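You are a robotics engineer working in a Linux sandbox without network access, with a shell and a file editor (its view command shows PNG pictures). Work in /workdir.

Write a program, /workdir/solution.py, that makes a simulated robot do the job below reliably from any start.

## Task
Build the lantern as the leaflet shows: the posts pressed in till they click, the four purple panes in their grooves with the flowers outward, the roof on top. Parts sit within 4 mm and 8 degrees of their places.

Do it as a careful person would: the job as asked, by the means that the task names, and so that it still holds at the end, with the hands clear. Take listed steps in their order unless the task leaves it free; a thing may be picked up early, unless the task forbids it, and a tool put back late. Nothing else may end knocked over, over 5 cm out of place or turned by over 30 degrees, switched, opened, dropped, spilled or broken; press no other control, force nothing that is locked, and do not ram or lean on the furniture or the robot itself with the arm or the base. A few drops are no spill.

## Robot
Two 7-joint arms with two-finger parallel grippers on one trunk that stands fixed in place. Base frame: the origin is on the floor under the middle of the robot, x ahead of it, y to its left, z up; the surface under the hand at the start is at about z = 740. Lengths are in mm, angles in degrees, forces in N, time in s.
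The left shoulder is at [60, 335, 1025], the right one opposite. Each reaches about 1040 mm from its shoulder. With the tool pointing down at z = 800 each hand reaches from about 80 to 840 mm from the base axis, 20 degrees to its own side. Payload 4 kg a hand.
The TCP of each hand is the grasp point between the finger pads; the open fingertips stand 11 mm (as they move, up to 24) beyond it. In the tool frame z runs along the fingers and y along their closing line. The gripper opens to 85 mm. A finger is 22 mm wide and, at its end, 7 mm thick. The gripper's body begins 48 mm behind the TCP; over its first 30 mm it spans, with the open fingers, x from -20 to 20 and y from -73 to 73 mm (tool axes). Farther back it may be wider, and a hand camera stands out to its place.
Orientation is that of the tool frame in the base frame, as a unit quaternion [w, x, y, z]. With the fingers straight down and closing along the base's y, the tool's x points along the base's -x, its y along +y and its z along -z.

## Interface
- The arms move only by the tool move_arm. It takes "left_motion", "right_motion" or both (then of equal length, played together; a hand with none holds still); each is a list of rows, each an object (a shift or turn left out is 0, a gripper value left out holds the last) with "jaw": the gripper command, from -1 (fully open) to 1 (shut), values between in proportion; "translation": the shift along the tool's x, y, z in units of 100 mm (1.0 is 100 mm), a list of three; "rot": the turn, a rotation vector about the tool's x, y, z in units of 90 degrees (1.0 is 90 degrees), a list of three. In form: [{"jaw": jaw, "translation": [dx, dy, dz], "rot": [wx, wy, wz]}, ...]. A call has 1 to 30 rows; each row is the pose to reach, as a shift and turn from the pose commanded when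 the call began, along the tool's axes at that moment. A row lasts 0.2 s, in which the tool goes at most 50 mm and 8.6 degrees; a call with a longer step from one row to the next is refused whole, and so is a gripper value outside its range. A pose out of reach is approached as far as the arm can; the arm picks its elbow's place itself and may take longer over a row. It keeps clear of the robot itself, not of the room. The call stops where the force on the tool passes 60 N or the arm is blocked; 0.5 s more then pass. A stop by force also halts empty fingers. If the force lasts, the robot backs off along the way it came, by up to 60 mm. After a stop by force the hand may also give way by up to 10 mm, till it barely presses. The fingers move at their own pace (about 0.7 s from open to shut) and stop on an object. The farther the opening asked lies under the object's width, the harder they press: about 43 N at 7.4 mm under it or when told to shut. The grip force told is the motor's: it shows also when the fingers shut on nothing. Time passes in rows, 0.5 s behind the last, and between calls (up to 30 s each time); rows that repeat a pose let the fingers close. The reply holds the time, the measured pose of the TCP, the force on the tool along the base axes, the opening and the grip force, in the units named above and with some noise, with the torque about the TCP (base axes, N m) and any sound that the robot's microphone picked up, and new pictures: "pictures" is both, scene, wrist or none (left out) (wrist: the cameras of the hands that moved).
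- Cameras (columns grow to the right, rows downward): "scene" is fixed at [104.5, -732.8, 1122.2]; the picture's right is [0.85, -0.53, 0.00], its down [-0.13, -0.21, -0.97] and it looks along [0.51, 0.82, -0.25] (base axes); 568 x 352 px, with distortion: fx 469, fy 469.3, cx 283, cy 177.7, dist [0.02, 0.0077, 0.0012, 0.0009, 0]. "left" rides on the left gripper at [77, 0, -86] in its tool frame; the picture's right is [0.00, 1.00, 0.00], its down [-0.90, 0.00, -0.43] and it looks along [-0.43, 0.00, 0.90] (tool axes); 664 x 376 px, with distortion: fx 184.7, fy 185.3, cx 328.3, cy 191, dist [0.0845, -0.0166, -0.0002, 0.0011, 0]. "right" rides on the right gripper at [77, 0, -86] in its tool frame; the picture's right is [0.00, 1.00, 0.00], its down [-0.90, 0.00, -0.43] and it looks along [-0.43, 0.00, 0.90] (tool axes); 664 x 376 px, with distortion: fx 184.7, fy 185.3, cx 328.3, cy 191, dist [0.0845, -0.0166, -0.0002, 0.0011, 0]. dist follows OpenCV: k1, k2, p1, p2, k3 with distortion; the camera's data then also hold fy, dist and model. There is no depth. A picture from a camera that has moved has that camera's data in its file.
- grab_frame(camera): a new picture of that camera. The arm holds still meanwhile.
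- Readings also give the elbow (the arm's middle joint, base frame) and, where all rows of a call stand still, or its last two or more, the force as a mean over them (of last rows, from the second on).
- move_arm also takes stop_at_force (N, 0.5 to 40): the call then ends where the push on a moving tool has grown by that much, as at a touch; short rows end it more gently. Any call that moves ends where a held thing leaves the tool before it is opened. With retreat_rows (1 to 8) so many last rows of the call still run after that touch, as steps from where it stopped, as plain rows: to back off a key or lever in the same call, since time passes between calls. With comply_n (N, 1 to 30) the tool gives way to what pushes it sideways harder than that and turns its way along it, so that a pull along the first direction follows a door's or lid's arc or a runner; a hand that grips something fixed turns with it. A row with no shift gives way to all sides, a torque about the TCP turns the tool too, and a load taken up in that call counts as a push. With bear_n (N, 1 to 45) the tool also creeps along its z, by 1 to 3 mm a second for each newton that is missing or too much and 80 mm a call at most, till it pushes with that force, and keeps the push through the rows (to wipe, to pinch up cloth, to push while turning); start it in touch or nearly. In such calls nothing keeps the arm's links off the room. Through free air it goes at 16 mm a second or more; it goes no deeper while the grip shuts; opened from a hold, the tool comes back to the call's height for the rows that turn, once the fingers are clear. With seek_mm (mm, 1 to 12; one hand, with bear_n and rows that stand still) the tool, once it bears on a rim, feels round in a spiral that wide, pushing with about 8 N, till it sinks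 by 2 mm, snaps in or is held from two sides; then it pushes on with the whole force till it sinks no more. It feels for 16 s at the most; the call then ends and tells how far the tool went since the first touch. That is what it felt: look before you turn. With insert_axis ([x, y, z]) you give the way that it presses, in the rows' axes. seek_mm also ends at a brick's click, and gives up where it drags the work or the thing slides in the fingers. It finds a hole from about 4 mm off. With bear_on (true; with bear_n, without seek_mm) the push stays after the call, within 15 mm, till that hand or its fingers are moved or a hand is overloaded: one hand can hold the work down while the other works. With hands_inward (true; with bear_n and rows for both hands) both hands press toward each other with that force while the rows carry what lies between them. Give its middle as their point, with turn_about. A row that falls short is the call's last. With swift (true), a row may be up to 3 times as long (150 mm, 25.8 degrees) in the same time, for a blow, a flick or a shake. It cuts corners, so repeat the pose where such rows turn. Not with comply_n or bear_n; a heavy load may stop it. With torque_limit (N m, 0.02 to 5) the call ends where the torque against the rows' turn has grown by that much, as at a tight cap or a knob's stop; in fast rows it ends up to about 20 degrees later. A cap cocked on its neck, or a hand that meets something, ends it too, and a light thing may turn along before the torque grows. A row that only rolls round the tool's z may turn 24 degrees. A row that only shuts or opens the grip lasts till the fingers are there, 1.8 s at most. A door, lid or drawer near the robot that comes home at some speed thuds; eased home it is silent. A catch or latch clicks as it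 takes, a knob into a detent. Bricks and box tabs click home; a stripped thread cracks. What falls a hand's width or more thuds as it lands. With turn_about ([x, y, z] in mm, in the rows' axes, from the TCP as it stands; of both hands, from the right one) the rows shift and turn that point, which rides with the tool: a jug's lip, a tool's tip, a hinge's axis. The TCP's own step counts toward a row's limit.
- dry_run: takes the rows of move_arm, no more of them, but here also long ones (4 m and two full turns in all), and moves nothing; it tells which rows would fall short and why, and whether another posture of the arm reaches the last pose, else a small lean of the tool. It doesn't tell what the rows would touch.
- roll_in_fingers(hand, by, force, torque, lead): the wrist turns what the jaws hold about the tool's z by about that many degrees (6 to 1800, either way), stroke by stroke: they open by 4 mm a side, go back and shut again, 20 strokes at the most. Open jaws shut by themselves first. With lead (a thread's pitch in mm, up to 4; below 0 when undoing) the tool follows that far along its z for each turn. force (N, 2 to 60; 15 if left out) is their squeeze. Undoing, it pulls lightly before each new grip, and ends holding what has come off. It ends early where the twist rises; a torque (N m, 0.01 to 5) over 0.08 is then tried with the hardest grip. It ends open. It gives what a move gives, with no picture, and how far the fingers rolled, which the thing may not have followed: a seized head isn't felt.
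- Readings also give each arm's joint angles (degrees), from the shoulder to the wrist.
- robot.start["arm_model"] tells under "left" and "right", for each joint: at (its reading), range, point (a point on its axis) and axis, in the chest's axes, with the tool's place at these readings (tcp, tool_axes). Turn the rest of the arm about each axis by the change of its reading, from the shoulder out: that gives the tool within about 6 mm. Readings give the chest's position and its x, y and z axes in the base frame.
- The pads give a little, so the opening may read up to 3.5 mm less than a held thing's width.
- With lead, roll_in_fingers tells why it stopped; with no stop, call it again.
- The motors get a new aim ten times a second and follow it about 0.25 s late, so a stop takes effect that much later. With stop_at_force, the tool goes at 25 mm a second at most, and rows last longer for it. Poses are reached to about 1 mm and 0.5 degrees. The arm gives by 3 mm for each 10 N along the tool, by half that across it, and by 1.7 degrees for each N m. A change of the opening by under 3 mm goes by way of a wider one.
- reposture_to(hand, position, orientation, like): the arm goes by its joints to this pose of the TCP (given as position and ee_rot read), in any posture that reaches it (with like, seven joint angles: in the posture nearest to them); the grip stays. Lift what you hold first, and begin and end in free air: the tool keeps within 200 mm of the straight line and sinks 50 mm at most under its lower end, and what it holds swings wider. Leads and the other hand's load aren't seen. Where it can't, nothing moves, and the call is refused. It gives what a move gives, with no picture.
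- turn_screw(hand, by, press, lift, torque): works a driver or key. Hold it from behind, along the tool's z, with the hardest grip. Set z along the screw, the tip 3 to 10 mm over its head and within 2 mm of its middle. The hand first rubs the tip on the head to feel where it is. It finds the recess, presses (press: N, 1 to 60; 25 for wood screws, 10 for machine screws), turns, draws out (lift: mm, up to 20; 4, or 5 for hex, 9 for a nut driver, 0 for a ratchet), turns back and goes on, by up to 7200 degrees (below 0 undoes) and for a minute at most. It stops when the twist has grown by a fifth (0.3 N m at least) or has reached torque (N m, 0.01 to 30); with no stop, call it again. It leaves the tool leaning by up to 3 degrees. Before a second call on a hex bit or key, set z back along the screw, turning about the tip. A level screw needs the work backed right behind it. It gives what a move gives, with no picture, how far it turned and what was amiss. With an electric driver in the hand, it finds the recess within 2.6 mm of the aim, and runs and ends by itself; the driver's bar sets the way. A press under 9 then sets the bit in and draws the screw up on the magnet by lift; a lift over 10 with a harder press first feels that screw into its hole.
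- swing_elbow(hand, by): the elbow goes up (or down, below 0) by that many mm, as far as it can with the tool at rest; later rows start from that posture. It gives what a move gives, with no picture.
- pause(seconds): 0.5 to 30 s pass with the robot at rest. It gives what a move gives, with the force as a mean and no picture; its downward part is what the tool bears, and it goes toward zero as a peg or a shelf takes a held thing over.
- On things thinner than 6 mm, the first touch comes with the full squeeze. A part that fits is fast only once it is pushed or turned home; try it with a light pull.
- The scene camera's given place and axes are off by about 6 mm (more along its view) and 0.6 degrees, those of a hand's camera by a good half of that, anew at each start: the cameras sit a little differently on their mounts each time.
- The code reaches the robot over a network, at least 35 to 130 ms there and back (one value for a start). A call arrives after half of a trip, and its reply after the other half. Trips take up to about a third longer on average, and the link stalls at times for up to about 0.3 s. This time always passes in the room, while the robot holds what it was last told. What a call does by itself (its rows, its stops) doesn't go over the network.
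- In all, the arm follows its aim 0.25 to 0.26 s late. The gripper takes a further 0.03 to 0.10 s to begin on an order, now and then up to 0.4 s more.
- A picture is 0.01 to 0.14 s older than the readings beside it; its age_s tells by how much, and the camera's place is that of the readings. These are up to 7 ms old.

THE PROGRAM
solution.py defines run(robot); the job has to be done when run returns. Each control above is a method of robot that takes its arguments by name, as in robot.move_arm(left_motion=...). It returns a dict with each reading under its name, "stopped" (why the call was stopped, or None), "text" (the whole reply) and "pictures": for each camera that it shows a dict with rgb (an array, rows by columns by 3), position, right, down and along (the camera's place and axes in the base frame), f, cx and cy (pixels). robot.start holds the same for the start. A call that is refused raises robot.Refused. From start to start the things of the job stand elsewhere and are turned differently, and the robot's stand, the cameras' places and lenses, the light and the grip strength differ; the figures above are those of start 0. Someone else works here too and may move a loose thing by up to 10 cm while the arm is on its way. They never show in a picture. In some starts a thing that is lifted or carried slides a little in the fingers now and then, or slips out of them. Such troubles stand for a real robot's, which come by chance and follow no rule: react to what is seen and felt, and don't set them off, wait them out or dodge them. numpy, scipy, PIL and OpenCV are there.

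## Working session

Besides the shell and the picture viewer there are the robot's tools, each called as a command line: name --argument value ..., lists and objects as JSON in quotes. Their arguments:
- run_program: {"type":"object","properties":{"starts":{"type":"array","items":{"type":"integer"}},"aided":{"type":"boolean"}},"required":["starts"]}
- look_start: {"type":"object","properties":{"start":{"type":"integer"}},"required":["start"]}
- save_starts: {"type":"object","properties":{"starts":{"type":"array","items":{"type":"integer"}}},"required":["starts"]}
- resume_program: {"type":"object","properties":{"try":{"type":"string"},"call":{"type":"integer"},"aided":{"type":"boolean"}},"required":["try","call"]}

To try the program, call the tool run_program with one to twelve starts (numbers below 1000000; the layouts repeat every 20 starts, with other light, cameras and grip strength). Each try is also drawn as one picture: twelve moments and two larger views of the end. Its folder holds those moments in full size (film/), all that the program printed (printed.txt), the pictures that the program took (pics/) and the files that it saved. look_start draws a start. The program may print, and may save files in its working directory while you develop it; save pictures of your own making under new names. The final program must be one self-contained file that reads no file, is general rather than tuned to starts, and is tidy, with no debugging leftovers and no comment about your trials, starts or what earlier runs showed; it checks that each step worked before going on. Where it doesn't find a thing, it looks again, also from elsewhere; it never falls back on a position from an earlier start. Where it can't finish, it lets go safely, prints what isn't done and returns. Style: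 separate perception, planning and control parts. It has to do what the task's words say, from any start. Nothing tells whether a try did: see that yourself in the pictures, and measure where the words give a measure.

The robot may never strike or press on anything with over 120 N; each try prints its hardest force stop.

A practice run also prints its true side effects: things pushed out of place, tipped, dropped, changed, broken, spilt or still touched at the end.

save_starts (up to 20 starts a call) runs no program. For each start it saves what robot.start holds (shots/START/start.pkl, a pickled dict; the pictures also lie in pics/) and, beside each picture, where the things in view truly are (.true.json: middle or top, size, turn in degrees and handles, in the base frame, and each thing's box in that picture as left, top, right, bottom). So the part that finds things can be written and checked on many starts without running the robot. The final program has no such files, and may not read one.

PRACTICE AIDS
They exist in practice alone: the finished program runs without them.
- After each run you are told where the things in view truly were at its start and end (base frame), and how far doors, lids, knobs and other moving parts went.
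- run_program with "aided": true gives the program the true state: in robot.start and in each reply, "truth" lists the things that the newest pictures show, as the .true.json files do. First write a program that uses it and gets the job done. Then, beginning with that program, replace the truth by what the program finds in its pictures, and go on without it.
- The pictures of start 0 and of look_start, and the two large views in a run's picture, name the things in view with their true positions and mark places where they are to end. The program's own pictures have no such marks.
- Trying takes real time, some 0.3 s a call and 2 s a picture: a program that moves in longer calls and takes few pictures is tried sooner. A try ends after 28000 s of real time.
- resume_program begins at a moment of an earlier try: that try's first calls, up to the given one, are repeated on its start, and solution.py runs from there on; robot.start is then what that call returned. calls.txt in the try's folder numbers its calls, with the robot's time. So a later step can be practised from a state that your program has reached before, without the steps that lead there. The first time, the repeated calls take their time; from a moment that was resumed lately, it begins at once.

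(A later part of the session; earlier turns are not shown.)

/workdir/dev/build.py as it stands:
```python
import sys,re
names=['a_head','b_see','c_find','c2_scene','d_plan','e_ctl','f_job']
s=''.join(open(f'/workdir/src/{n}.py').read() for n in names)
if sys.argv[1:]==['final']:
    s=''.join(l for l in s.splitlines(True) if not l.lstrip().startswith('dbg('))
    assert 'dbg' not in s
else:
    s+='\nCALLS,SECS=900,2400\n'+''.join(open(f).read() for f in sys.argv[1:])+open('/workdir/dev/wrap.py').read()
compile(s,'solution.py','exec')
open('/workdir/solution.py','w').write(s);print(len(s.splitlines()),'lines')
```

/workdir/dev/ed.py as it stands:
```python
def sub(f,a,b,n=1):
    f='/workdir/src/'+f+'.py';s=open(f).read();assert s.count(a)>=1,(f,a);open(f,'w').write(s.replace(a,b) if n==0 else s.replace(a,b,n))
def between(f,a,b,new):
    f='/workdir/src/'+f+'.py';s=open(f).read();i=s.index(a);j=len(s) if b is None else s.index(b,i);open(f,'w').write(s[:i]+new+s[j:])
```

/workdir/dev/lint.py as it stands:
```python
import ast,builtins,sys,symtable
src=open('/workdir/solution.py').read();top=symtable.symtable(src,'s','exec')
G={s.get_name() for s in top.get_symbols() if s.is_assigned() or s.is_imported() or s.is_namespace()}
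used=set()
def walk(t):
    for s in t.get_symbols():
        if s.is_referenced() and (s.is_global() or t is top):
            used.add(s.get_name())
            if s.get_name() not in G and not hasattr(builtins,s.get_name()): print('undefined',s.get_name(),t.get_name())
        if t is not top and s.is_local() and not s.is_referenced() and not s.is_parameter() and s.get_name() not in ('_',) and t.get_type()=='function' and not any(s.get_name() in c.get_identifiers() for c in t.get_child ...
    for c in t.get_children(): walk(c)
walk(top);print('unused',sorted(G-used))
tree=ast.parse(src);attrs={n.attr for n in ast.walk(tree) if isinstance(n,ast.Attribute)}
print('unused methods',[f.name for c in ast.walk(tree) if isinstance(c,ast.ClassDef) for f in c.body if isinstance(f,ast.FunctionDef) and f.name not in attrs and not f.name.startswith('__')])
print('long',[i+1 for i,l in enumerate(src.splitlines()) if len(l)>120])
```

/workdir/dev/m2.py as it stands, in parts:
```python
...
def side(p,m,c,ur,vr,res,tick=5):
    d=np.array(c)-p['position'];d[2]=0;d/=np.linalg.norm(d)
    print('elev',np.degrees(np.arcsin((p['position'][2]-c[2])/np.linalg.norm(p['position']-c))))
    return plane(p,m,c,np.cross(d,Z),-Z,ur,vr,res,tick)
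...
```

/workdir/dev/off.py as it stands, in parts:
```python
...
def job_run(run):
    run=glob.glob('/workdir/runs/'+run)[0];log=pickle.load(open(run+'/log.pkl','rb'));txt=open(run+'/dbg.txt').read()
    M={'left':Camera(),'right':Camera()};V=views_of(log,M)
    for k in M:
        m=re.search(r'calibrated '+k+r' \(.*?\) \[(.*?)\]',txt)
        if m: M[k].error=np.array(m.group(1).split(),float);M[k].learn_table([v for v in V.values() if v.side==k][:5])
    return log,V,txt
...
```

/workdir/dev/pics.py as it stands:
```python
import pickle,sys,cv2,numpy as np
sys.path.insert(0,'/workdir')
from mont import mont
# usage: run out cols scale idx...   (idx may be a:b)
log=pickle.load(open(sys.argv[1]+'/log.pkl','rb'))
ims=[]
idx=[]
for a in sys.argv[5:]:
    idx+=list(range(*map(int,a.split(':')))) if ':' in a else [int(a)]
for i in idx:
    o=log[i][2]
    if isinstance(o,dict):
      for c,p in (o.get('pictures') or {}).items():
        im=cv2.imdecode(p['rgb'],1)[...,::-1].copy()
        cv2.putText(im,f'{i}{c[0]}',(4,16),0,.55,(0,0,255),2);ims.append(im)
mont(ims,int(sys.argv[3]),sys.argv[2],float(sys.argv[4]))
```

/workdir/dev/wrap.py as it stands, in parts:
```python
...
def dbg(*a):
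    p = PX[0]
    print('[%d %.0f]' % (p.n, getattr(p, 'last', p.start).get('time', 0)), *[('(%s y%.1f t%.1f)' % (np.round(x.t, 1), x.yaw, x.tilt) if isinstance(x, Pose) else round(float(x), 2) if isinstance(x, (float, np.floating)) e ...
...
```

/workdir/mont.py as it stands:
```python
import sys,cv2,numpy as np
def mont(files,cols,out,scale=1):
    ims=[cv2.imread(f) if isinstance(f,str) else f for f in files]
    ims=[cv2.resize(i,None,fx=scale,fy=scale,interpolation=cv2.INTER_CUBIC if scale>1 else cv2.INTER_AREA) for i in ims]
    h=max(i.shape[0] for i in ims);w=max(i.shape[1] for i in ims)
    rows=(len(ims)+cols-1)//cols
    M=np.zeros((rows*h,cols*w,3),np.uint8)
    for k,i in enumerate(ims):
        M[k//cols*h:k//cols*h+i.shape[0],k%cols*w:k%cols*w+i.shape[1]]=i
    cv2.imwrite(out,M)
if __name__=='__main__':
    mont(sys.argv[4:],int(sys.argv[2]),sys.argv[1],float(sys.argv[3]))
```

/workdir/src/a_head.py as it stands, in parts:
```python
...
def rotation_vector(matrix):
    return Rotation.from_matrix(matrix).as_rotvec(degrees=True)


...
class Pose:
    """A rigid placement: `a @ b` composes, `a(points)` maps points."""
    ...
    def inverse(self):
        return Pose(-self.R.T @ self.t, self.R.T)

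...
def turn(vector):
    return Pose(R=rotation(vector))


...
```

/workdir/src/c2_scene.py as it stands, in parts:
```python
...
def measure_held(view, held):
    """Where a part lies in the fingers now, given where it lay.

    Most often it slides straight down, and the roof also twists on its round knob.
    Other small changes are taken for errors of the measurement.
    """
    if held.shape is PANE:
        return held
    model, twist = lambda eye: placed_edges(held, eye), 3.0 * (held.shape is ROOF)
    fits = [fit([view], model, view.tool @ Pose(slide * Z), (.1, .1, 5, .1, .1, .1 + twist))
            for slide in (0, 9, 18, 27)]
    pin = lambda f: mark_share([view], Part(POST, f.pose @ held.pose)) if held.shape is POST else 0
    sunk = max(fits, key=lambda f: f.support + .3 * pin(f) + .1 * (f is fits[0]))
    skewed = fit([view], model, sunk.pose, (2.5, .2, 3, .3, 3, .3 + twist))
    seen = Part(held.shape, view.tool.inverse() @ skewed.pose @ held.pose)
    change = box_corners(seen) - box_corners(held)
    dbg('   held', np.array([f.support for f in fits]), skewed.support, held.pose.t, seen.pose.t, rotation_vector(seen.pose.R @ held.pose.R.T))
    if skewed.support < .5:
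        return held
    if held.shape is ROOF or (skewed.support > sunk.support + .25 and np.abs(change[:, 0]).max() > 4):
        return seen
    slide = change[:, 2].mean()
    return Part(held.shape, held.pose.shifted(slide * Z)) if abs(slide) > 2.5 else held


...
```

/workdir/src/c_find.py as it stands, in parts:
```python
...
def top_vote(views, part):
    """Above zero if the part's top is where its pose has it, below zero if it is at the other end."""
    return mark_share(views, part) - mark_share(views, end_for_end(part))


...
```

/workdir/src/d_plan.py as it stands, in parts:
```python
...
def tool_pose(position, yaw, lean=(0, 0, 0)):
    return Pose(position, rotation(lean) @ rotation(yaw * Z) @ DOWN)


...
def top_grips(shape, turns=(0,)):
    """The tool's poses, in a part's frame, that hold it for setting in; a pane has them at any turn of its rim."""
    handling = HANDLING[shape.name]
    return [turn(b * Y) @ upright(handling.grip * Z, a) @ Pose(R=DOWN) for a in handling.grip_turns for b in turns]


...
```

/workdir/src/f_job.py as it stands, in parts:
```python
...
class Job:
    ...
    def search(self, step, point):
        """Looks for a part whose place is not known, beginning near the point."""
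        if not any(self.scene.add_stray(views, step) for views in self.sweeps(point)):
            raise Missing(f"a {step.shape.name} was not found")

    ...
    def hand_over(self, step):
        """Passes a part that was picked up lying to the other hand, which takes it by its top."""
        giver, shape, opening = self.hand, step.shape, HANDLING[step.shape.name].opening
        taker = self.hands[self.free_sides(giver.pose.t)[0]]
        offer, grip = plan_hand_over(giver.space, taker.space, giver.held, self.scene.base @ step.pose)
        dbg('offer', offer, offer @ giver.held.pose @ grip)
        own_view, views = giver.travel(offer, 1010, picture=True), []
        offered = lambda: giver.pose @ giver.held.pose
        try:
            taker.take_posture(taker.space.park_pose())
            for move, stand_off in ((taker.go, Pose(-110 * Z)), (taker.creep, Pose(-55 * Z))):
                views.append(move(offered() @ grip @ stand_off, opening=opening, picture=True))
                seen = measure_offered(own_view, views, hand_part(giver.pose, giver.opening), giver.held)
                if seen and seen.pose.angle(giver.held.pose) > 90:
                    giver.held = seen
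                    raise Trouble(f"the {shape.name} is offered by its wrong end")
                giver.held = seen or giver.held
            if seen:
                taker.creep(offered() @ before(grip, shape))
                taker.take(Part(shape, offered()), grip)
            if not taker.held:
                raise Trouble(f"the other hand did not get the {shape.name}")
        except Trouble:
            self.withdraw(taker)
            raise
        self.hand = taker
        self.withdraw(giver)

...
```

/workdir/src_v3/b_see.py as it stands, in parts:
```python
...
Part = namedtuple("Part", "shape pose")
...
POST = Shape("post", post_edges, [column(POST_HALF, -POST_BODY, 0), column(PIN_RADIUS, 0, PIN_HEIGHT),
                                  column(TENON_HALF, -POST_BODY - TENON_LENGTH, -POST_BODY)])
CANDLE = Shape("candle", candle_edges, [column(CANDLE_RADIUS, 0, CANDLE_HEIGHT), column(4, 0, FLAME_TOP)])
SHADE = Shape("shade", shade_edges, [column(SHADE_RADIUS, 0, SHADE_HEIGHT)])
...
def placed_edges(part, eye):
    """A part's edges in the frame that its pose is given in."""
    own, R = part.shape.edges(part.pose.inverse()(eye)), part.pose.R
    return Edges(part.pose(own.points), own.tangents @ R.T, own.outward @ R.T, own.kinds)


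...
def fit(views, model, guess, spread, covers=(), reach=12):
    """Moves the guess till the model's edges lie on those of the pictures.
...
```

```bash
cd /workdir/dev; cat dropstat.py | cut -c1-200 | head -30; grep -h -A5 offered ../runs/0{13,16,26,29,30,32}*/dbg.txt | grep "offered\|held" | sed 's/  */ /g' | cut -c1-140 | head -48
```

```text
from off import *
import off
load_src(*ALL); from off import *
off.dbg=lambda*a:None
np.set_printoptions(precision=1,suppress=True,linewidth=200)
def drop_cases(pat):
    for run in sorted(glob.glob('/workdir/runs/'+pat),key=lambda r:(r.split('_')[0],int(r.split('start')[1]))):
        name=run.split('/')[-1];txt=open(run+'/dbg.txt').read()
        D=re.findall(r'\[(\d+) \d+\] DROP (\w+) \(\[(.*?)\].*\) (\d+) (\d+)',txt)
        if not D: continue
        log,V,txt=job_run(name);prev=[]
        for (n,shape,pos,k,tot),m in zip(D,calls(txt,'LOOKED')):
            vs=[V[i] for i in sorted(V) if int(n)<i<=m][-3:];T=[]
            for v in vs:
                for t in v.truth or []:
                    if not any(u['name']==t['name'] and np.linalg.norm(np.subtract(t['centre'],u['centre']))<1.5 for u in T): T.append(t)
            own=[t for t in T if shape in t['name'] and not (shape=='pane' and t['centre'][2]==812 and t['tilt']==90)]
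            new=[t for t in own if not any(np.linalg.norm(np.subtract(t['centre'],u['centre']))<2.5 for u in prev)]
            prev=own
            yield name,m,shape,np.array(pos.split(),float),int(k),int(tot),vs,T,new,txt
if __name__=='__main__':
    ims=[]
    for name,m,shape,pos,k,tot,vs,T,new,txt in drop_cases(sys.argv[1]):
        print(name,m,shape,pos[:2],k,tot,[(t['centre'],t['tilt']) for t in new])
        im=np.ascontiguousarray(vs[1].rgb[10:290,150:500,::-1].astype(np.uint8));cv2.putText(im,f'{name[9:]}:{m}',(5,20),0,.7,(255,0,0),2);ims.append(im)
    mont(ims[:24],4,'/workdir/v/a.png',1);
    if len(ims)>24: mont(ims[24:],4,'/workdir/v/b.png',1)
[49 164] offered ([ 0.9 -0.9 -1.9] y0.5 t0.7) 0.97 0.88
[56 184] held [0.9 0.84 0.65] 0.9 [ 0.01 -0.05 2. -0. 0.01 -0.01] [ 0.57 -0.18 1.63 -0.1 -0.13 -0.06]
[58 193] held [0.91 0.87 0.82] 0.93 [ 0.01 -0.06 2.85 0.02 0.01 -0.01] [ 0.02 -0.15 0.8 -0.01 0.49 -0.05]
[109 326] offered ([ 2.3 -1.4 -2.6] y0.3 t1.7) 0.94 0.83
[116 347] held [0.85 0.72 0.63] 0.84 [ 0. -0.05 0.46 0.01 0.01 -0.01] [ 0.76 -0.14 -1.51 -0.03 0.03 -0.05]
[118 356] held [0.93 0.83 0.81] 0.91 [ 0.01 -0.06 2.11 0.03 0.01 -0.01] [ 0.49 -0.12 0.39 0.03 0.19 -0.05]
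[142 440] offered ([ 0.4 -0.1 0.1] y0.2 t0.5) 0.93 0.84
[148 456] held [0.8 0.78 0.67] 0.84 [ 0. -0.06 3.91 0.04 0.01 -0.01] [-1.18 -0.13 3.01 0.03 0.86 -0.03]
[150 464] held [0.86 0.81 0.75] 0.86 [ 0.01 -0.02 1.07 -0. 0.01 -0. ] [ 0.51 -0.08 -0.28 -0.04 0.03 -0.03]
[51 167] offered ([-0.3 0.7 -1. ] y-0.5 t0.4) 0.93 0.97
[57 187] held [0.66 0.56 0.51] 0.59 [-0. -0.06 1.78 0.04 -0. -0.01] [-3.52 -0.07 5. 0.21 6.31 -0.03]
[59 195] held [0.91 0.83 0.83] 0.93 [-0.01 -0.08 1.15 0.07 -0.01 -0.01] [-0.89 -0.1 1.27 0.11 0.43 -0.03]
[107 321] offered ([-0.4 1.2 -1. ] y0.0 t0.4) 0.91 0.94
[114 342] held [0.93 0.75 0.71] 0.88 [-0.01 -0.06 -0.61 0.05 -0.01 -0.01] [-0.85 -0.1 -0.67 0.07 0.41 -0.04]
[116 351] held [0.93 0.82 0.82] 0.9 [-0.01 -0.08 0.45 0.07 -0.01 -0.01] [-0.37 -0.09 0.13 0.13 0.21 -0.03]
[52 167] offered ([ 4.9 -0.4 -2. ] y0.1 t1.2) 0.94 0.82
[58 186] held [0.9 0.87 0.82] 0.89 [ 0.01 0.04 2.57 -0.03 0.01 0.01] [ 0.67 0.09 2.63 -0.03 -0.29 0.02]
[60 194] held [0.92 0.87 0.85] 0.89 [ 0.01 0.04 3.07 -0.03 0.01 0.01] [ 1. 0.08 2.76 -0.02 -0.36 0.02]
[105 316] offered ([-0.5 1.2 -1.5] y-1.2 t1.9) 0.94 0.78
[111 335] held [0.82 0.77 0.65] 0.78 [0. 0.04 0.77 0.01 0.01 0.01] [ 0.2 0.14 -1.05 0.1 0.32 0.04]
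[113 343] held [0.94 0.89 0.84] 0.93 [0.01 0.04 1.44 0.01 0.01 0.01] [ 0.9 0.11 0.72 0.07 -0.24 0.04]
[64 202] offered ([-0.4 0.5 -0.1] y-0.1 t0.3) 0.95 0.83
[70 223] held [0.95 0.91 0.77] 0.94 [ -0.05 -0. -12.17] [ -0.19 0.18 -11.55] [0.04 0.49 0.03]
[78 252] held [0.95 0.91 0.77] 0.95 [ -0.05 -0. -12.17] [ -0.5 0.19 -10.75] [0.06 0.46 0.03]
[49 178] offered ([-0.1 -0.7 0.5] y-0.2 t0.7) [0.84 0.98 0.98 0.99 0.44] 0.82
[50 181] offered ([-0. -0.1 0.1] y0.0 t0.3) [0.31 0.99 0.99 0.99 0.41] 0.85
[58 199] held [0.93 0.89 0.62 0.52] 0.92 [ 0.39 -0. -11.57] [ 0.49 0.06 -10.89] [-0.08 -0.08 0.02]
[60 207] held [0.98 0.79 0.73 0.66] 0.98 [ 0.39 -0. -11.57] [ 0.4 0.06 -11.03] [-0.04 0.07 0.03]
[100 294] offered ([ 2.2 -0.6 0. ] y0.3 t0.2) [0.34 0.39 0.95 0.25 0.28] 0.75
[101 298] offered ([-0.8 -0.2 0. ] y-0.2 t0.1) [0.31 0.31 0.94 0.33 0.3 ] 0.81
[108 319] held [0.98 0.89 0.73 0.63] 0.99 [ 0.5 -0. -12.25] [ 1. -0.08 -11.02] [-0. 0.05 -0.02]
[110 327] held [0.95 0.88 0.85 0.68] 0.94 [ 0.5 -0. -12.25] [ 0.92 -0.04 -10.32] [ 0.02 0.17 -0.01]
[20 415] offered [ 0.36 0.26 -1. ] [ 0.29 -1.06 0.21] [0.27 0.97 0.97 0.97 0.96] 0.0
[21 418] offered [ 0.23 0.17 -0.26] [ 0.24 -0.18 0.13] [0.23 0.97 0.97 0.97 0.96] 0.0
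[62 198] offered [-0.5 -0.01 1.01] [-0.31 -0.35 0.03] [0.86 0.93 1. 1. 0.69] 1.0
[63 202] offered [ 1.02 0.02 -0.26] [ 0.08 -0.12 0.04] [0.84 0.99 0.99 0.99 0.44] 1.0
[70 217] held [0.93 0.94 0.68 0.54] 0.89 [ 0.21 0. -11.5 ] [ -0.33 -0.06 -12.08] [-0.03 0.41 -0.02]
[72 225] held [0.95 0.94 0.86 0.55] 0.95 [ 0.21 0. -11.5 ] [ -0.11 0.01 -10.43] [ 0.03 0.16 -0.02]
[47 178] offered [-1.91 -0.27 0.79] [ 0.27 -0.34 0.08] [0.84 1. 1. 1. 0.62] 1.0
[48 181] offered [0.57 0.14 0.03] [0.02 0.05 0.05] [0.78 0.94 0.94 0.94 0.42] 1.0
[55 197] held [0.75 0.66 0.66 0.45] 0.75 [ 0.05 0. -12.87] [ 0.02 -0.17 -13.65] [-0.03 -0.24 -0.03]
[57 205] held [0.89 0.82 0.82 0.8 ] 0.89 [ 0.05 0. -12.87] [ -0.29 -0.15 -13.23] [-0.02 -0.03 -0.01]
[82 263] offered [-0.25 0.01 1.5 ] [ 0.08 -1.22 0.17] [0.55 0.99 0.98 0.98 0.83] 1.0
[83 266] offered [1.09 0.01 0.29] [-0.1 0.24 -0.09] [0.32 0.96 0.95 0.95 0.88] 1.0
[90 285] held [0.88 0.85 0.68 0.59] 0.88 [ 0.35 0. -11.63] [ 0.5 0.06 -7.59] [0.04 0.04 0. ]
[92 293] held [0.85 0.83 0.74 0.66] 0.83 [ 0.35 0. -7.59] [ 1.02 0.02 -6.22] [ 0.05 -0.23 0. ]
[234 764] offered [-0.06 1.01 0.76] [ 0.41 -1.17 0.26] [0.99 1. 1. 0.99 0.99] 0.0
[235 768] offered [0.99 0.07 0.62] [ 0.23 -2.05 0.27] [1. 1. 0.99 0.97 0.96] 0.0
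```

```bash
cd /workdir/dev; cat > t40.py <<'EOF'
from dropstat import *
log,V,txt=job_run('034_start132')
print(sorted(k for k in V if 84<k<112))
held=Part(POST,Pose((.28,0,-11.98),top_grips(POST)[0].inverse().R))
for i in (98,100,107,109):
    v=V[i];model=lambda eye:placed_edges(held,eye)
    r=[]
    for sw in range(-30,31,6):
        f=fit([v],model,v.tool@turn(sw*Y),(2.5,.2,5,.3,3,.3))
        d=v.tool.inverse()@f.pose
        r.append('%d:%.2f/%.0f/%.0f/%.0f'%(sw,f.support,rotation_vector(d.R)[1],d.t[0],d.t[2]))
    print(i,*r)
own=V[max(k for k in V if k<90)]
giver=own.tool
other=tool_pose([430,24.3,1030.9],0,45.1*X)
t=V[90].tool;print('taker',t.t,t.R.round(2))
EOF
python3 t40.py; python3 pics.py ../runs/034_start132 /tmp/p.png 2 1.2 87:92
```

```text
[88, 90, 91, 98, 100, 107, 109]
98 -30:0.80/-22/5/1 -24:0.75/-21/4/0 -18:0.75/-20/3/-1 -12:0.80/-19/2/-2 -6:0.40/-7/-0/-1 0:0.40/-4/-2/-6 6:0.39/4/-2/-1 12:0.27/11/-0/3 18:0.28/18/1/-2 24:0.29/21/-2/-3 30:0.19/31/1/-2
100 -30:0.79/-21/5/-0 -24:0.81/-20/3/-1 -18:0.84/-19/2/-2 -12:0.82/-19/2/-2 -6:0.32/-5/1/-1 0:0.34/-4/0/-3 6:0.40/2/-0/-1 12:0.31/9/-1/-3 18:0.19/17/-0/-3 24:0.21/25/1/-1 30:0.17/31/1/-0
107 -30:0.77/-25/6/1 -24:0.77/-24/6/2 -18:0.70/-22/1/3 -12:0.62/-20/-0/2 -6:0.32/-8/-1/-1 0:0.30/-1/-2/-1 6:0.31/5/-2/-1 12:0.22/12/-1/0 18:0.29/18/2/2 24:0.29/21/-1/-2 30:0.23/31/1/-1
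109 -30:0.84/-23/3/0 -24:0.84/-23/3/1 -18:0.83/-22/2/1 -12:0.25/-8/6/2 -6:0.19/-6/2/-2 0:0.17/-4/0/-4 6:0.25/3/-1/-2 12:0.18/9/-1/-3 18:0.18/20/2/-4 24:0.16/25/2/0 30:0.17/31/2/1
taker [ 432.2  101.7 1108.5] [[ 0.  -1.  -0. ]
 [-0.7  0.  -0.7]
 [ 0.7  0.  -0.7]]
```

View /tmp/p.png

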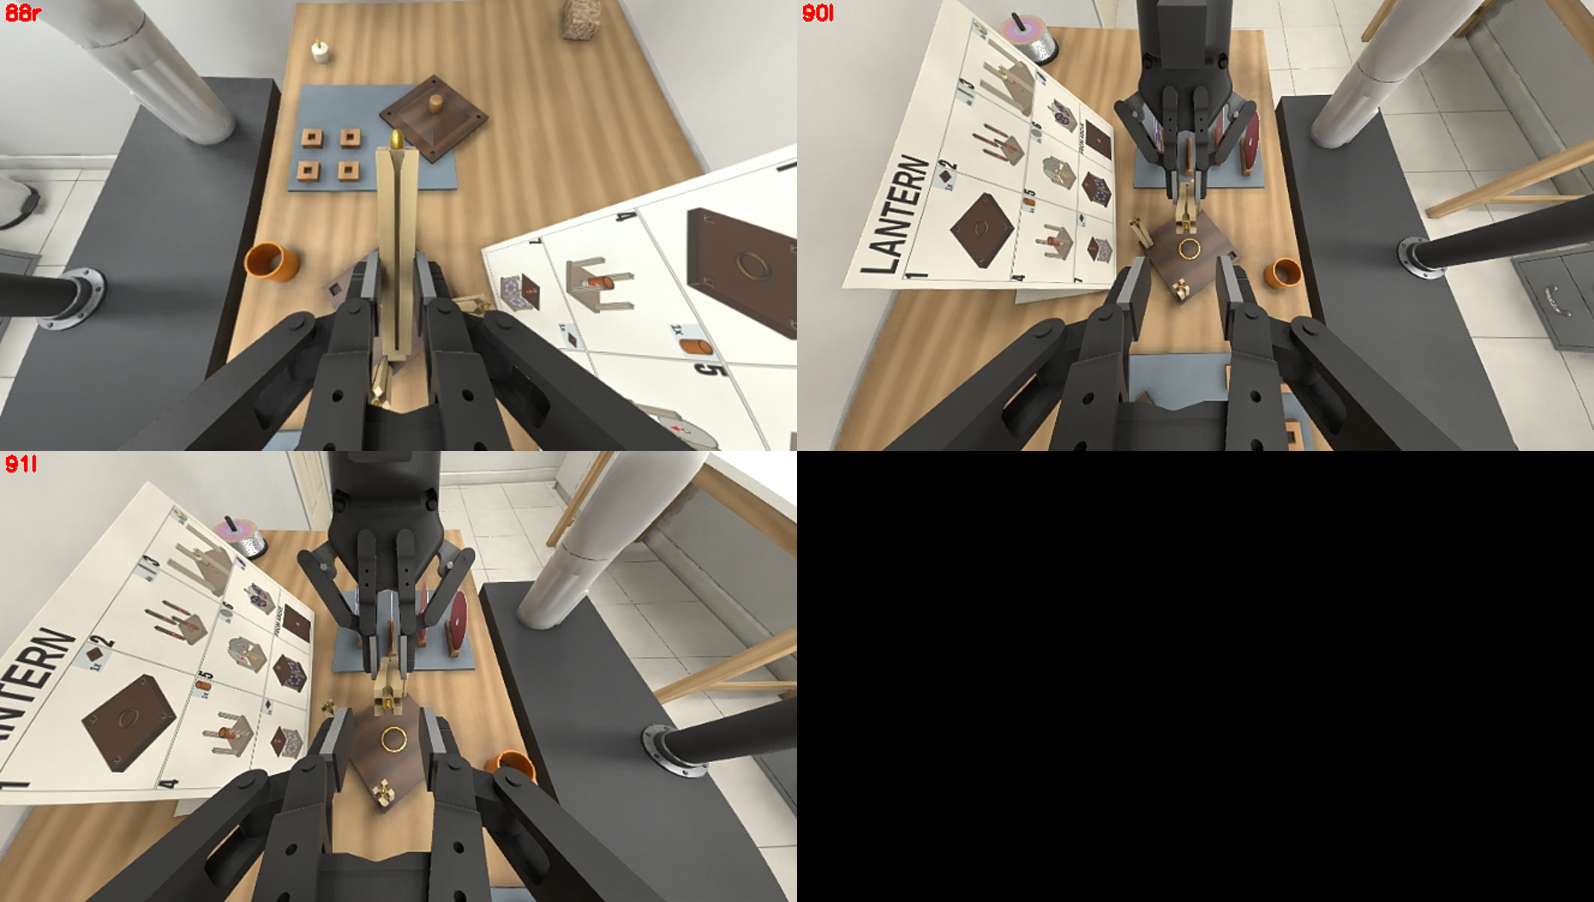

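```bash
cd /workdir/dev; cat > t41.py <<'EOF'
from dropstat import *
for f in sorted(glob.glob('/workdir/runs/0[23]*/dbg.txt')):
    txt=open(f).read()
    if ' offer ' not in txt: continue
    name=f.split('/')[-2];log,V,txt=job_run(name)
    for m in re.finditer(r'\[(\d+) \d+\] offer \(\[(.*?)\].*?\) \(\[(.*?)\]',txt):
        n=int(m.group(1));ks=[k for k in sorted(V) if k>n][:3]
        kind=re.findall(r'confirm (\w+)',txt[:m.start()])[-1]
        if kind=='pane' or len(ks)<3: continue
        shape={'post':POST,'candle':CANDLE,'shade':SHADE}[kind]
        own,a,b=(V[k] for k in ks)
        pose=Pose(np.array(m.group(3).split(),float),a.tool.R)@top_grips(shape)[0].inverse()
        held=Part(shape,own.tool.inverse()@pose)
        model=lambda eye:placed_edges(held,eye)
        out=[]
        for vs in ([a],[own],[own,a],[own,a,b]):
            fits=[fit(vs,model,own.tool@turn(s*Y),(5,1.5,3,2,6,2),[own.fingers]) for s in range(-20,21,10)]
            best=max(fits,key=lambda f:f.support);d=own.tool.inverse()@best.pose
            out.append('%.2f sw%.1f x%.1f z%.1f v%.1f |'%(best.support,rotation_vector(d.R)[1],d.t[0],d.t[2],top_vote(vs,Part(shape,best.pose@held.pose))))
        print(name[:3],name[9:],n,kind,*out)
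EOF
timeout 500 python3 t41.py
```

```text
030 200 59 post 1.00 sw-0.4 x0.6 z2.7 v1.0 | 1.00 sw-6.6 x-0.0 z0.0 v1.0 | 0.94 sw-5.6 x-2.9 z-0.5 v0.7 | 0.99 sw-0.5 x1.3 z2.5 v0.9 |
030 201 44 post 1.00 sw-0.2 x-1.1 z1.8 v1.0 | 0.95 sw-0.9 x-0.0 z0.8 v0.8 | 0.98 sw-0.2 x-1.1 z1.8 v0.9 | 0.95 sw-0.2 x-0.7 z1.9 v0.9 |
030 202 79 post 1.00 sw-1.1 x0.6 z0.7 v1.0 | 0.92 sw-8.8 x2.0 z-2.7 v0.0 | 0.94 sw-0.9 x0.9 z0.6 v1.0 | 0.93 sw-0.8 x0.9 z0.6 v1.0 |
030 205 58 post 0.96 sw5.2 x2.5 z-0.9 v0.8 | 0.86 sw0.3 x0.3 z0.7 v0.0 | 0.90 sw5.0 x-0.3 z-0.6 v0.8 | 0.90 sw4.8 x-0.9 z-0.5 v0.9 |
030 207 44 post 0.95 sw0.5 x-0.2 z-0.7 v0.7 | 0.89 sw8.5 x-6.1 z-0.5 v0.0 | 0.90 sw0.5 x-0.5 z-0.6 v0.8 | 0.95 sw0.5 x-0.8 z-0.8 v0.8 |
032 123 132 shade 0.94 sw-3.0 x1.5 z-0.5 v0.0 | 0.99 sw-3.4 x3.0 z-0.8 v0.0 | 0.94 sw-3.0 x2.8 z-0.5 v0.0 | 0.88 sw-3.1 x2.7 z-0.4 v0.0 |
034 132 87 post 0.85 sw-9.8 x-3.1 z-2.9 v1.0 | 0.96 sw-3.7 x-0.4 z2.1 v0.8 | 0.90 sw-0.1 x-0.1 z4.3 v0.9 | 0.79 sw-7.1 x-3.8 z-0.1 v0.7 |
034 132 289 post 0.99 sw-0.1 x1.0 z1.0 v1.0 | 0.90 sw-5.6 x-0.7 z-2.1 v0.0 | 0.87 sw-0.4 x-2.9 z-0.2 v0.9 | 0.91 sw-0.2 x-1.6 z0.4 v0.8 |
```

```bash
cd /workdir/dev; cat > e12.py <<'EOF'
from ed import *
sub('c2_scene','''    Most often it slides straight down, and the roof also twists on its round knob.
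    Other small changes are taken for errors of the measurement.
''','''    Most often it slides straight down; the roof also twists on its round knob, and a part that was
    handed over may be swung far to one side. Other small changes are taken for errors of the measurement.
''')
sub('c2_scene','''    skewed = fit([view], model, sunk.pose, (2.5, .2, 3, .3, 3, .3 + twist))
''','''    swung = lambda start: fit([view], model, start, (2.5, .2, 3, .3, 3, .3 + twist))
    skewed = swung(sunk.pose)
    if skewed.support < .5:
        skewed = max((swung(view.tool @ turn(swing * Y)) for swing in range(-24, 25, 6)), key=lambda f: f.support)
''')
sub('f_job','''((taker.go, Pose(-110 * Z)), (taker.creep, Pose(-55 * Z)))''','''((taker.go, Pose((45, 0, -110))), (taker.creep, Pose(-55 * Z)))''')
EOF
python3 e12.py; cat > t42.py <<'EOF'
from dropstat import *
# how often would the wide search run / change anything in ordinary runs?
n=0
for f in sorted(glob.glob('/workdir/runs/0[0-3]*/dbg.txt')):
    for l in open(f):
        m=re.search(r'held \[.*?\] ([\d.]+) \[(.*?)\]',l)
        if m:
            n+=1
            if float(m.group(1))<.5 and '034_start132' not in f and int(f.split('/')[-2][:3])>=14: print(f.split('/')[-2],re.sub(' +',' ',l)[:110].strip())
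print(n)
EOF
python3 t42.py | tail -24; python3 build.py final; python3 lint.py | tail -3
```

```text
015_start62 [121 332] held [0.64 0.64 0.4 ] 0.45 [-0.06 0.04 0.98 0.02 -0.02 0. ] [ 4.07 0.04 -5.27 0.13 0.22 -0. ]
015_start69 [102 297] held [0.56 0.56 0.28] 0.48 [-0.06 0.04 0.17 0. -0.03 -0. ] [ 2.58 0.1 -4.66 0. 0.38 -0. ]
016_start17 [183 591] held [0.3 0.33 0.33] 0.45 [ 1.68 -0.03 -15.78] [ 2.86 -0.08 -19.05] [-0.05 -1.67 -0.02]
016_start17 [205 666] held [0.14 0.19 0.22] 0.16 [ 1.68 -0.03 -15.78] [ 1.92 0.03 -16.32] [-0.07 -0.35 0. ]
030_start204 [304 936] held [0.34 0.34 0.27 0.25] 0.49 [ 0.1 0. 49.8] [-0.7 0.3 48.63] [-0.23 0.27 0.25]
030_start204 [322 987] held [0.47 0.47 0.25 0.21] 0.49 [-0.09 0. 49.6 ] [-0.19 0.04 49.35] [-0.02 0.34 0.1 ]
1131
1998 lines
unused ['run']
unused methods []
long []
```

```bash
cd /workdir/dev; cat > e13.py <<'EOF'
from ed import *
sub('c2_scene','''        skewed = max((swung(view.tool @ turn(swing * Y)) for swing in range(-24, 25, 6)), key=lambda f: f.support)
''','''        far = max((swung(view.tool @ turn(swing * Y)) for swing in range(-24, 25, 6)), key=lambda f: f.support)
        skewed = far if far.support > .7 else skewed
''')
EOF
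python3 e13.py; python3 build.py final; python3 lint.py | tail -3; cp ../solution.py final_v4.py; rm -rf ../src_v4; cp -r ../src ../src_v4
```

```text
1999 lines
unused ['run']
unused methods []
long []
```

run_program --starts '[133,134,135,136,137,138,139,160,161,162]'

```text
start 133: the program ran to its end; ended at 500 s after 183 calls; force stops 0; side effects: none; picture: runs/035_start133/film.png
truly, at the start (base frame, mm): lantern base middle [446.0, 46.0, 751.0], turned -150.0 degrees; battery candle middle [375.0, 432.0, 768.0], turned 140.0 degrees; amber shade middle [445.0, 370.0, 778.0], turned 22.0 degrees; purple pane middle [385.0, -285.0, 812.0], turned -87.0 degrees; purple pane middle [457.0, -311.0, 812.0], turned -87.0 degrees; purple pane middle [525.0, -277.0, 812.0], turned -87.0 degrees; purple pane middle [597.0, -303.0, 812.0], turned -87.0 degrees; lantern roof middle [641.0, 356.0, 771.0], turned -89.0 degrees; grooved post middle [384.0, 292.0, 821.0], turned -82.0 degrees; grooved post middle [395.0, 218.0, 821.0], turned -82.0 degrees; grooved post middle [459.0, 302.0, 821.0], turned -82.0 degrees; grooved post middle [469.0, 228.0, 821.0], turned -82.0 degrees; pane board middle [503.0, -331.0, 754.0], turned -87.0 degrees; post board middle [500.0, 328.0, 750.0], turned -82.0 degrees; lantern leaflet middle [825.0, -23.0, 873.0], turned -86.0 degrees
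truly, at the end (base frame, mm): lantern base middle [446.0, 46.0, 751.0], turned -150.0 degrees; purple pane middle [502.0, 78.0, 818.0], turned 120.0 degrees; purple pane middle [478.0, -10.0, 818.0], turned 30.0 degrees; purple pane middle [414.0, 103.0, 818.0], turned -150.0 degrees; purple pane middle [390.0, 15.0, 818.0], turned -60.0 degrees; lantern roof middle [447.0, 46.0, 905.0], turned -150.0 degrees; grooved post middle [534.0, 23.0, 818.0], turned -149.0 degrees; grooved post middle [423.0, -42.0, 818.0], turned -150.0 degrees; grooved post middle [469.0, 135.0, 818.0], turned -150.0 degrees; grooved post middle [358.0, 69.0, 818.0], turned -150.0 degrees; post board middle [500.0, 328.0, 750.0], turned -82.0 degrees; pane board middle [503.0, -331.0, 754.0], turned -87.0 degrees
The lantern is built.

start 134: the program ran to its end; ended at 581 s after 204 calls; force stops 0; side effects: none; picture: runs/035_start134/film.png
truly, at the start (base frame, mm): lantern base middle [359.0, -71.0, 751.0], turned -15.0 degrees; battery candle middle [245.0, 497.0, 760.0], turned -6.0 degrees; amber shade middle [258.0, 103.0, 770.0], turned 22.0 degrees; purple pane middle [292.0, -267.0, 812.0], turned -91.0 degrees; purple pane middle [361.0, -298.0, 812.0], turned -91.0 degrees; purple pane middle [432.0, -270.0, 812.0], turned -91.0 degrees; purple pane middle [501.0, -302.0, 812.0], turned -91.0 degrees; lantern roof middle [463.0, 419.0, 771.0], turned -174.0 degrees; grooved post middle [270.0, 290.0, 821.0], turned -90.0 degrees; grooved post middle [270.0, 215.0, 821.0], turned -90.0 degrees; grooved post middle [345.0, 290.0, 821.0], turned -90.0 degrees; grooved post middle [345.0, 215.0, 821.0], turned -90.0 degrees; pane board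 middle [406.0, -322.0, 754.0], turned -91.0 degrees; lantern leaflet middle [727.0, -94.0, 873.0], turned -81.0 degrees; post board middle [390.0, 310.0, 750.0], turned -90.0 degrees
truly, at the end (base frame, mm): lantern base middle [357.0, -72.0, 751.0], turned -16.0 degrees; amber shade middle [357.0, -71.0, 788.0], turned 65.0 degrees; purple pane middle [418.0, -90.0, 818.0], turned 74.0 degrees; purple pane middle [375.0, -10.0, 818.0], turned 164.0 degrees; purple pane middle [338.0, -134.0, 818.0], turned -16.0 degrees; lantern roof middle [356.0, -73.0, 905.0], turned 164.0 degrees; grooved post middle [436.0, -28.0, 818.0], turned -106.0 degrees; grooved post middle [401.0, -152.0, 818.0], turned -106.0 degrees; grooved post middle [312.0, 8.0, 818.0], turned -106.0 degrees; grooved post middle [277.0, -116.0, 818.0], turned 164.0 degrees; post board middle [389.0, 310.0, 750.0], turned -90.0 degrees; pane board middle [406.0, -322.0, 754.0], turned -91.0 degrees
Trouble with a roof: the roof left the fingers.
The lantern is built.

start 135: the program ran to its end; ended at 491 s after 180 calls; force stops 0; side effects: none; picture: runs/035_start135/film.png
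truly, at the start (base frame, mm): lantern base middle [520.0, 9.0, 751.0], turned 75.0 degrees; battery candle middle [543.0, 547.0, 765.0], turned -110.0 degrees; amber shade middle [619.0, 560.0, 774.0], turned -43.0 degrees; purple pane middle [472.0, -216.0, 812.0], turned -92.0 degrees; purple pane middle [541.0, -249.0, 812.0], turned -92.0 degrees; purple pane middle [612.0, -222.0, 812.0], turned -92.0 degrees; purple pane middle [681.0, -254.0, 812.0], turned -92.0 degrees; lantern roof middle [684.0, 390.0, 771.0], turned -76.0 degrees; grooved post middle [480.0, 386.0, 821.0], turned -90.0 degrees; grooved post middle [481.0, 311.0, 821.0], turned -90.0 degrees; grooved post middle [555.0, 386.0, 821.0], turned -90.0 degrees; grooved post middle [556.0, 311.0, 821.0], turned -90.0 degrees; pane board middle [585.0, -273.0, 754.0], turned -92.0 degrees; post board middle [600.0, 406.0, 750.0], turned -90.0 degrees
truly, at the end (base frame, mm): lantern base middle [520.0, 10.0, 751.0], turned 75.0 degrees; amber shade middle [520.0, 10.0, 788.0], turned -73.0 degrees; purple pane middle [538.0, 72.0, 818.0], turned 165.0 degrees; purple pane middle [503.0, -52.0, 818.0], turned -15.0 degrees; purple pane middle [458.0, 27.0, 818.0], turned -105.0 degrees; lantern roof middle [520.0, 9.0, 905.0], turned -105.0 degrees; grooved post middle [566.0, -69.0, 818.0], turned -105.0 degrees; grooved post middle [441.0, -36.0, 818.0], turned -104.0 degrees; grooved post middle [475.0, 89.0, 818.0], turned -105.0 degrees; post board middle [600.0, 406.0, 750.0], turned -90.0 degrees
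The lantern is built.

start 136: the program ran to its end; ended at 505 s after 194 calls; force stops 0; side effects: none; picture: runs/035_start136/film.png
truly, at the start (base frame, mm): lantern base middle [490.0, 63.0, 751.0], turned -177.0 degrees; battery candle middle [617.0, 421.0, 768.0], turned 21.0 degrees; amber shade middle [419.0, 526.0, 775.0], turned 56.0 degrees; purple pane middle [411.0, -193.0, 812.0], turned -92.0 degrees; purple pane middle [480.0, -225.0, 812.0], turned -92.0 degrees; purple pane middle [551.0, -197.0, 812.0], turned -92.0 degrees; purple pane middle [620.0, -229.0, 812.0], turned -92.0 degrees; lantern roof middle [579.0, 257.0, 771.0], turned -97.0 degrees; grooved post middle [362.0, 351.0, 821.0], turned -85.0 degrees; grooved post middle [369.0, 277.0, 821.0], turned -85.0 degrees; grooved post middle [437.0, 359.0, 821.0], turned -85.0 degrees; grooved post middle [444.0, 284.0, 821.0], turned -85.0 degrees; pane board middle [525.0, -248.0, 754.0], turned -92.0 degrees; post board middle [480.0, 383.0, 750.0], turned -85.0 degrees
truly, at the end (base frame, mm): lantern base middle [489.0, 63.0, 751.0], turned -177.0 degrees; amber shade middle [489.0, 63.0, 788.0], turned 30.0 degrees; purple pane middle [554.0, 66.0, 818.0], turned 93.0 degrees; purple pane middle [492.0, -2.0, 818.0], turned 3.0 degrees; purple pane middle [487.0, 128.0, 818.0], turned -177.0 degrees; purple pane middle [425.0, 61.0, 818.0], turned -87.0 degrees; lantern roof middle [490.0, 62.0, 905.0], turned -177.0 degrees; grooved post middle [557.0, 2.0, 818.0], turned -87.0 degrees; grooved post middle [428.0, -5.0, 818.0], turned -178.0 degrees; grooved post middle [421.0, 124.0, 818.0], turned -87.0 degrees; post board middle [480.0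, 383.0, 750.0], turned -85.0 degrees
The lantern is built.

start 137: the program ran to its end; ended at 534 s after 188 calls; force stops 0; side effects: none; picture: runs/035_start137/film.png
truly, at the start (base frame, mm): lantern base middle [563.0, -118.0, 751.0], turned 74.0 degrees; battery candle middle [406.0, -3.0, 760.0], turned 87.0 degrees; amber shade middle [509.0, 382.0, 778.0], turned 174.0 degrees; purple pane middle [437.0, -356.0, 812.0], turned -99.0 degrees; purple pane middle [501.0, -397.0, 812.0], turned -99.0 degrees; purple pane middle [575.0, -379.0, 812.0], turned -99.0 degrees; purple pane middle [639.0, -421.0, 812.0], turned -99.0 degrees; lantern roof middle [648.0, 306.0, 771.0], turned 74.0 degrees; grooved post middle [401.0, 237.0, 821.0], turned -91.0 degrees; grooved post middle [400.0, 162.0, 821.0], turned -91.0 degrees; grooved post middle [476.0, 236.0, 821.0], turned -91.0 degrees; grooved post middle [475.0, 161.0, 821.0], turned -91.0 degrees; pane board middle [542.0, -427.0, 754.0], turned -99.0 degrees; post board middle [521.0, 256.0, 750.0], turned -91.0 degrees
truly, at the end (base frame, mm): lantern base middle [566.0, -9.0, 751.0], turned 73.0 degrees; amber shade middle [566.0, -9.0, 788.0], turned 156.0 degrees; purple pane middle [627.0, -29.0, 818.0], turned 73.0 degrees; purple pane middle [587.0, 52.0, 818.0], turned 163.0 degrees; purple pane middle [546.0, -70.0, 818.0], turned -17.0 degrees; purple pane middle [505.0, 11.0, 818.0], turned -108.0 degrees; lantern roof middle [566.0, -9.0, 905.0], turned 73.0 degrees; grooved post middle [609.0, -90.0, 818.0], turned -108.0 degrees; grooved post middle [524.0, 71.0, 818.0], turned -108.0 degrees; grooved post middle [486.0, -52.0, 818.0], turned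 -108.0 degrees; pane board middle [541.0, -427.0, 754.0], turned -99.0 degrees; post board middle [521.0, 256.0, 750.0], turned -91.0 degrees
The lantern is built.

start 138: the program ran to its end; ended at 502 s after 192 calls; force stops 0; side effects: none; picture: runs/035_start138/film.png
truly, at the start (base frame, mm): lantern base middle [538.0, 13.0, 751.0], turned -51.0 degrees; battery candle middle [384.0, 57.0, 760.0], turned -93.0 degrees; amber shade middle [551.0, 375.0, 778.0], turned 178.0 degrees; purple pane middle [446.0, -219.0, 812.0], turned -97.0 degrees; purple pane middle [513.0, -257.0, 812.0], turned -97.0 degrees; purple pane middle [586.0, -235.0, 812.0], turned -97.0 degrees; purple pane middle [652.0, -273.0, 812.0], turned -97.0 degrees; lantern roof middle [687.0, 372.0, 771.0], turned -179.0 degrees; grooved post middle [450.0, 314.0, 821.0], turned -90.0 degrees; grooved post middle [450.0, 239.0, 821.0], turned -90.0 degrees; grooved post middle [525.0, 315.0, 821.0], turned -90.0 degrees; grooved post middle [525.0, 240.0, 821.0], turned -90.0 degrees; pane board middle [555.0, -284.0, 754.0], turned -97.0 degrees; post board middle [570.0, 335.0, 750.0], turned -90.0 degrees
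truly, at the end (base frame, mm): lantern base middle [535.0, 10.0, 751.0], turned -51.0 degrees; amber shade middle [536.0, 12.0, 788.0], turned 127.0 degrees; purple pane middle [586.0, 50.0, 818.0], turned 129.0 degrees; purple pane middle [575.0, -40.0, 818.0], turned 39.0 degrees; purple pane middle [495.0, 61.0, 818.0], turned -141.0 degrees; purple pane middle [486.0, -31.0, 818.0], turned -50.0 degrees; lantern roof middle [535.0, 9.0, 905.0], turned 129.0 degrees; grooved post middle [626.0, 1.0, 818.0], turned -141.0 degrees; grooved post middle [526.0, -80.0, 818.0], turned -141.0 degrees; grooved post middle [444.0, 20.0, 818.0], turned -141.0 degrees; post board middle [570.0, 335.0, 750.0], turned -90.0 degrees; pane board middle [554.0, -284.0, 754.0], turned -97.0 degrees
The lantern is built.

start 139: the program ran to its end; ended at 501 s after 193 calls; force stops 0; side effects: none; picture: runs/035_start139/film.png
truly, at the start (base frame, mm): lantern base middle [498.0, 32.0, 751.0], turned -147.0 degrees; battery candle middle [308.0, 337.0, 760.0], turned 111.0 degrees; amber shade middle [472.0, 495.0, 778.0], turned 111.0 degrees; purple pane middle [366.0, -209.0, 812.0], turned -90.0 degrees; purple pane middle [436.0, -239.0, 812.0], turned -90.0 degrees; purple pane middle [506.0, -209.0, 812.0], turned -90.0 degrees; purple pane middle [576.0, -239.0, 812.0], turned -90.0 degrees; lantern roof middle [595.0, 345.0, 771.0], turned 103.0 degrees; grooved post middle [376.0, 351.0, 821.0], turned -90.0 degrees; grooved post middle [376.0, 276.0, 821.0], turned -90.0 degrees; grooved post middle [451.0, 351.0, 821.0], turned -90.0 degrees; grooved post middle [451.0, 276.0, 821.0], turned -90.0 degrees; pane board middle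 [481.0, -261.0, 754.0], turned -90.0 degrees; post board middle [496.0, 370.0, 750.0], turned -90.0 degrees; lantern leaflet middle [798.0, -59.0, 873.0], turned -92.0 degrees
truly, at the end (base frame, mm): lantern base middle [496.0, 32.0, 751.0], turned -147.0 degrees; purple pane middle [551.0, 66.0, 818.0], turned 124.0 degrees; purple pane middle [531.0, -23.0, 818.0], turned 34.0 degrees; purple pane middle [461.0, 87.0, 818.0], turned -147.0 degrees; purple pane middle [442.0, -3.0, 818.0], turned -57.0 degrees; lantern roof middle [497.0, 31.0, 905.0], turned 33.0 degrees; grooved post middle [478.0, -58.0, 818.0], turned -147.0 degrees; grooved post middle [585.0, 13.0, 818.0], turned -146.0 degrees; grooved post middle [407.0, 50.0, 818.0], turned -147.0 degrees; post board middle [496.0, 370.0, 750.0], turned -90.0 degrees; pane board middle [481.0, -261.0, 754.0], turned -90.0 degrees
The lantern is built.

start 160: the program ran to its end; ended at 492 s after 193 calls; force stops 0; side effects: none; picture: runs/035_start160/film.png
truly, at the start (base frame, mm): lantern base middle [542.0, 14.0, 751.0], turned -49.0 degrees; battery candle middle [382.0, 110.0, 760.0], turned -68.0 degrees; amber shade middle [611.0, 491.0, 778.0], turned 146.0 degrees; purple pane middle [434.0, -230.0, 812.0], turned -98.0 degrees; purple pane middle [500.0, -269.0, 812.0], turned -98.0 degrees; purple pane middle [573.0, -248.0, 812.0], turned -98.0 degrees; purple pane middle [638.0, -287.0, 812.0], turned -98.0 degrees; lantern roof middle [643.0, 267.0, 771.0], turned -5.0 degrees; grooved post middle [414.0, 372.0, 821.0], turned -97.0 degrees; grooved post middle [405.0, 297.0, 821.0], turned -97.0 degrees; grooved post middle [488.0, 363.0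, 821.0], turned -97.0 degrees; grooved post middle [480.0, 288.0, 821.0], turned -97.0 degrees; pane board middle [542.0, -297.0, 754.0], turned -98.0 degrees; post board middle [536.0, 377.0, 750.0], turned -97.0 degrees
truly, at the end (base frame, mm): lantern base middle [542.0, 14.0, 751.0], turned -49.0 degrees; purple pane middle [591.0, 55.0, 818.0], turned 131.0 degrees; purple pane middle [583.0, -35.0, 818.0], turned 41.0 degrees; purple pane middle [500.0, 63.0, 818.0], turned -139.0 degrees; purple pane middle [493.0, -28.0, 818.0], turned -49.0 degrees; lantern roof middle [542.0, 14.0, 905.0], turned -49.0 degrees; grooved post middle [536.0, -77.0, 818.0], turned -139.0 degrees; grooved post middle [633.0, 8.0, 818.0], turned -139.0 degrees; grooved post middle [451.0, 20.0, 818.0], turned -138.0 degrees; post board middle [536.0, 377.0, 750.0], turned -97.0 degrees; pane board middle [541.0, -297.0, 754.0], turned -97.0 degrees
The lantern is built.

start 161: the program ran to its end; ended at 526 s after 198 calls; force stops 0; side effects: none; picture: runs/035_start161/film.png
truly, at the start (base frame, mm): lantern base middle [364.0, 18.0, 751.0], turned -66.0 degrees; battery candle middle [365.0, 437.0, 768.0], turned -61.0 degrees; amber shade middle [461.0, 449.0, 778.0], turned 25.0 degrees; purple pane middle [328.0, -217.0, 812.0], turned -98.0 degrees; purple pane middle [393.0, -257.0, 812.0], turned -98.0 degrees; purple pane middle [467.0, -237.0, 812.0], turned -98.0 degrees; purple pane middle [531.0, -277.0, 812.0], turned -98.0 degrees; lantern roof middle [532.0, 261.0, 771.0], turned -100.0 degrees; grooved post middle [339.0, 360.0, 821.0], turned -95.0 degrees; grooved post middle [333.0, 286.0, 821.0], turned -95.0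 degrees; grooved post middle [414.0, 354.0, 821.0], turned -95.0 degrees; grooved post middle [408.0, 279.0, 821.0], turned -95.0 degrees; pane board middle [435.0, -286.0, 754.0], turned -98.0 degrees; post board middle [460.0, 370.0, 750.0], turned -95.0 degrees; lantern leaflet middle [795.0, 24.0, 873.0], turned -77.0 degrees
truly, at the end (base frame, mm): lantern base middle [365.0, 17.0, 751.0], turned -67.0 degrees; amber shade middle [366.0, 18.0, 788.0], turned -42.0 degrees; purple pane middle [426.0, 42.0, 818.0], turned 113.0 degrees; purple pane middle [306.0, -7.0, 818.0], turned -67.0 degrees; purple pane middle [390.0, -43.0, 818.0], turned 23.0 degrees; lantern roof middle [365.0, 16.0, 905.0], turned -157.0 degrees; grooved post middle [332.0, -68.0, 818.0], turned -157.0 degrees; grooved post middle [450.0, -17.0, 818.0], turned -157.0 degrees; grooved post middle [281.0, 51.0, 818.0], turned -157.0 degrees; post board middle [460.0, 370.0, 750.0], turned -95.0 degrees; pane board middle [433.0, -286.0, 754.0], turned -98.0 degrees
The lantern is built.

start 162: the program ran to its end; ended at 530 s after 191 calls; force stops 0; side effects: none; picture: runs/035_start162/film.png
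truly, at the start (base frame, mm): lantern base middle [603.0, -23.0, 751.0], turned 33.0 degrees; battery candle middle [650.0, 141.0, 760.0], turned -113.0 degrees; amber shade middle [670.0, 242.0, 778.0], turned -21.0 degrees; purple pane middle [475.0, -331.0, 812.0], turned -83.0 degrees; purple pane middle [548.0, -352.0, 812.0], turned -83.0 degrees; purple pane middle [614.0, -314.0, 812.0], turned -83.0 degrees; purple pane middle [687.0, -336.0, 812.0], turned -83.0 degrees; lantern roof middle [715.0, 408.0, 771.0], turned -85.0 degrees; grooved post middle [484.0, 313.0, 821.0], turned -94.0 degrees; grooved post middle [479.0, 238.0, 821.0], turned -94.0 degrees; grooved post middle [559.0, 309.0, 821.0], turned -94.0 degrees; grooved post middle [554.0, 234.0, 821.0], turned -94.0 degrees; post board middle [605.0, 326.0, 750.0], turned -94.0 degrees; pane board middle [596.0, -369.0, 754.0], turned -83.0 degrees
truly, at the end (base frame, mm): lantern base middle [557.0, -7.0, 751.0], turned 33.0 degrees; purple pane middle [592.0, -62.0, 818.0], turned 34.0 degrees; purple pane middle [503.0, -42.0, 818.0], turned -57.0 degrees; lantern roof middle [558.0, -8.0, 905.0], turned -147.0 degrees; grooved post middle [539.0, -97.0, 818.0], turned -147.0 degrees; grooved post middle [647.0, -26.0, 818.0], turned -147.0 degrees; grooved post middle [468.0, 11.0, 818.0], turned -147.0 degrees; pane board middle [596.0, -369.0, 754.0], turned -83.0 degrees
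The lantern is built.
```

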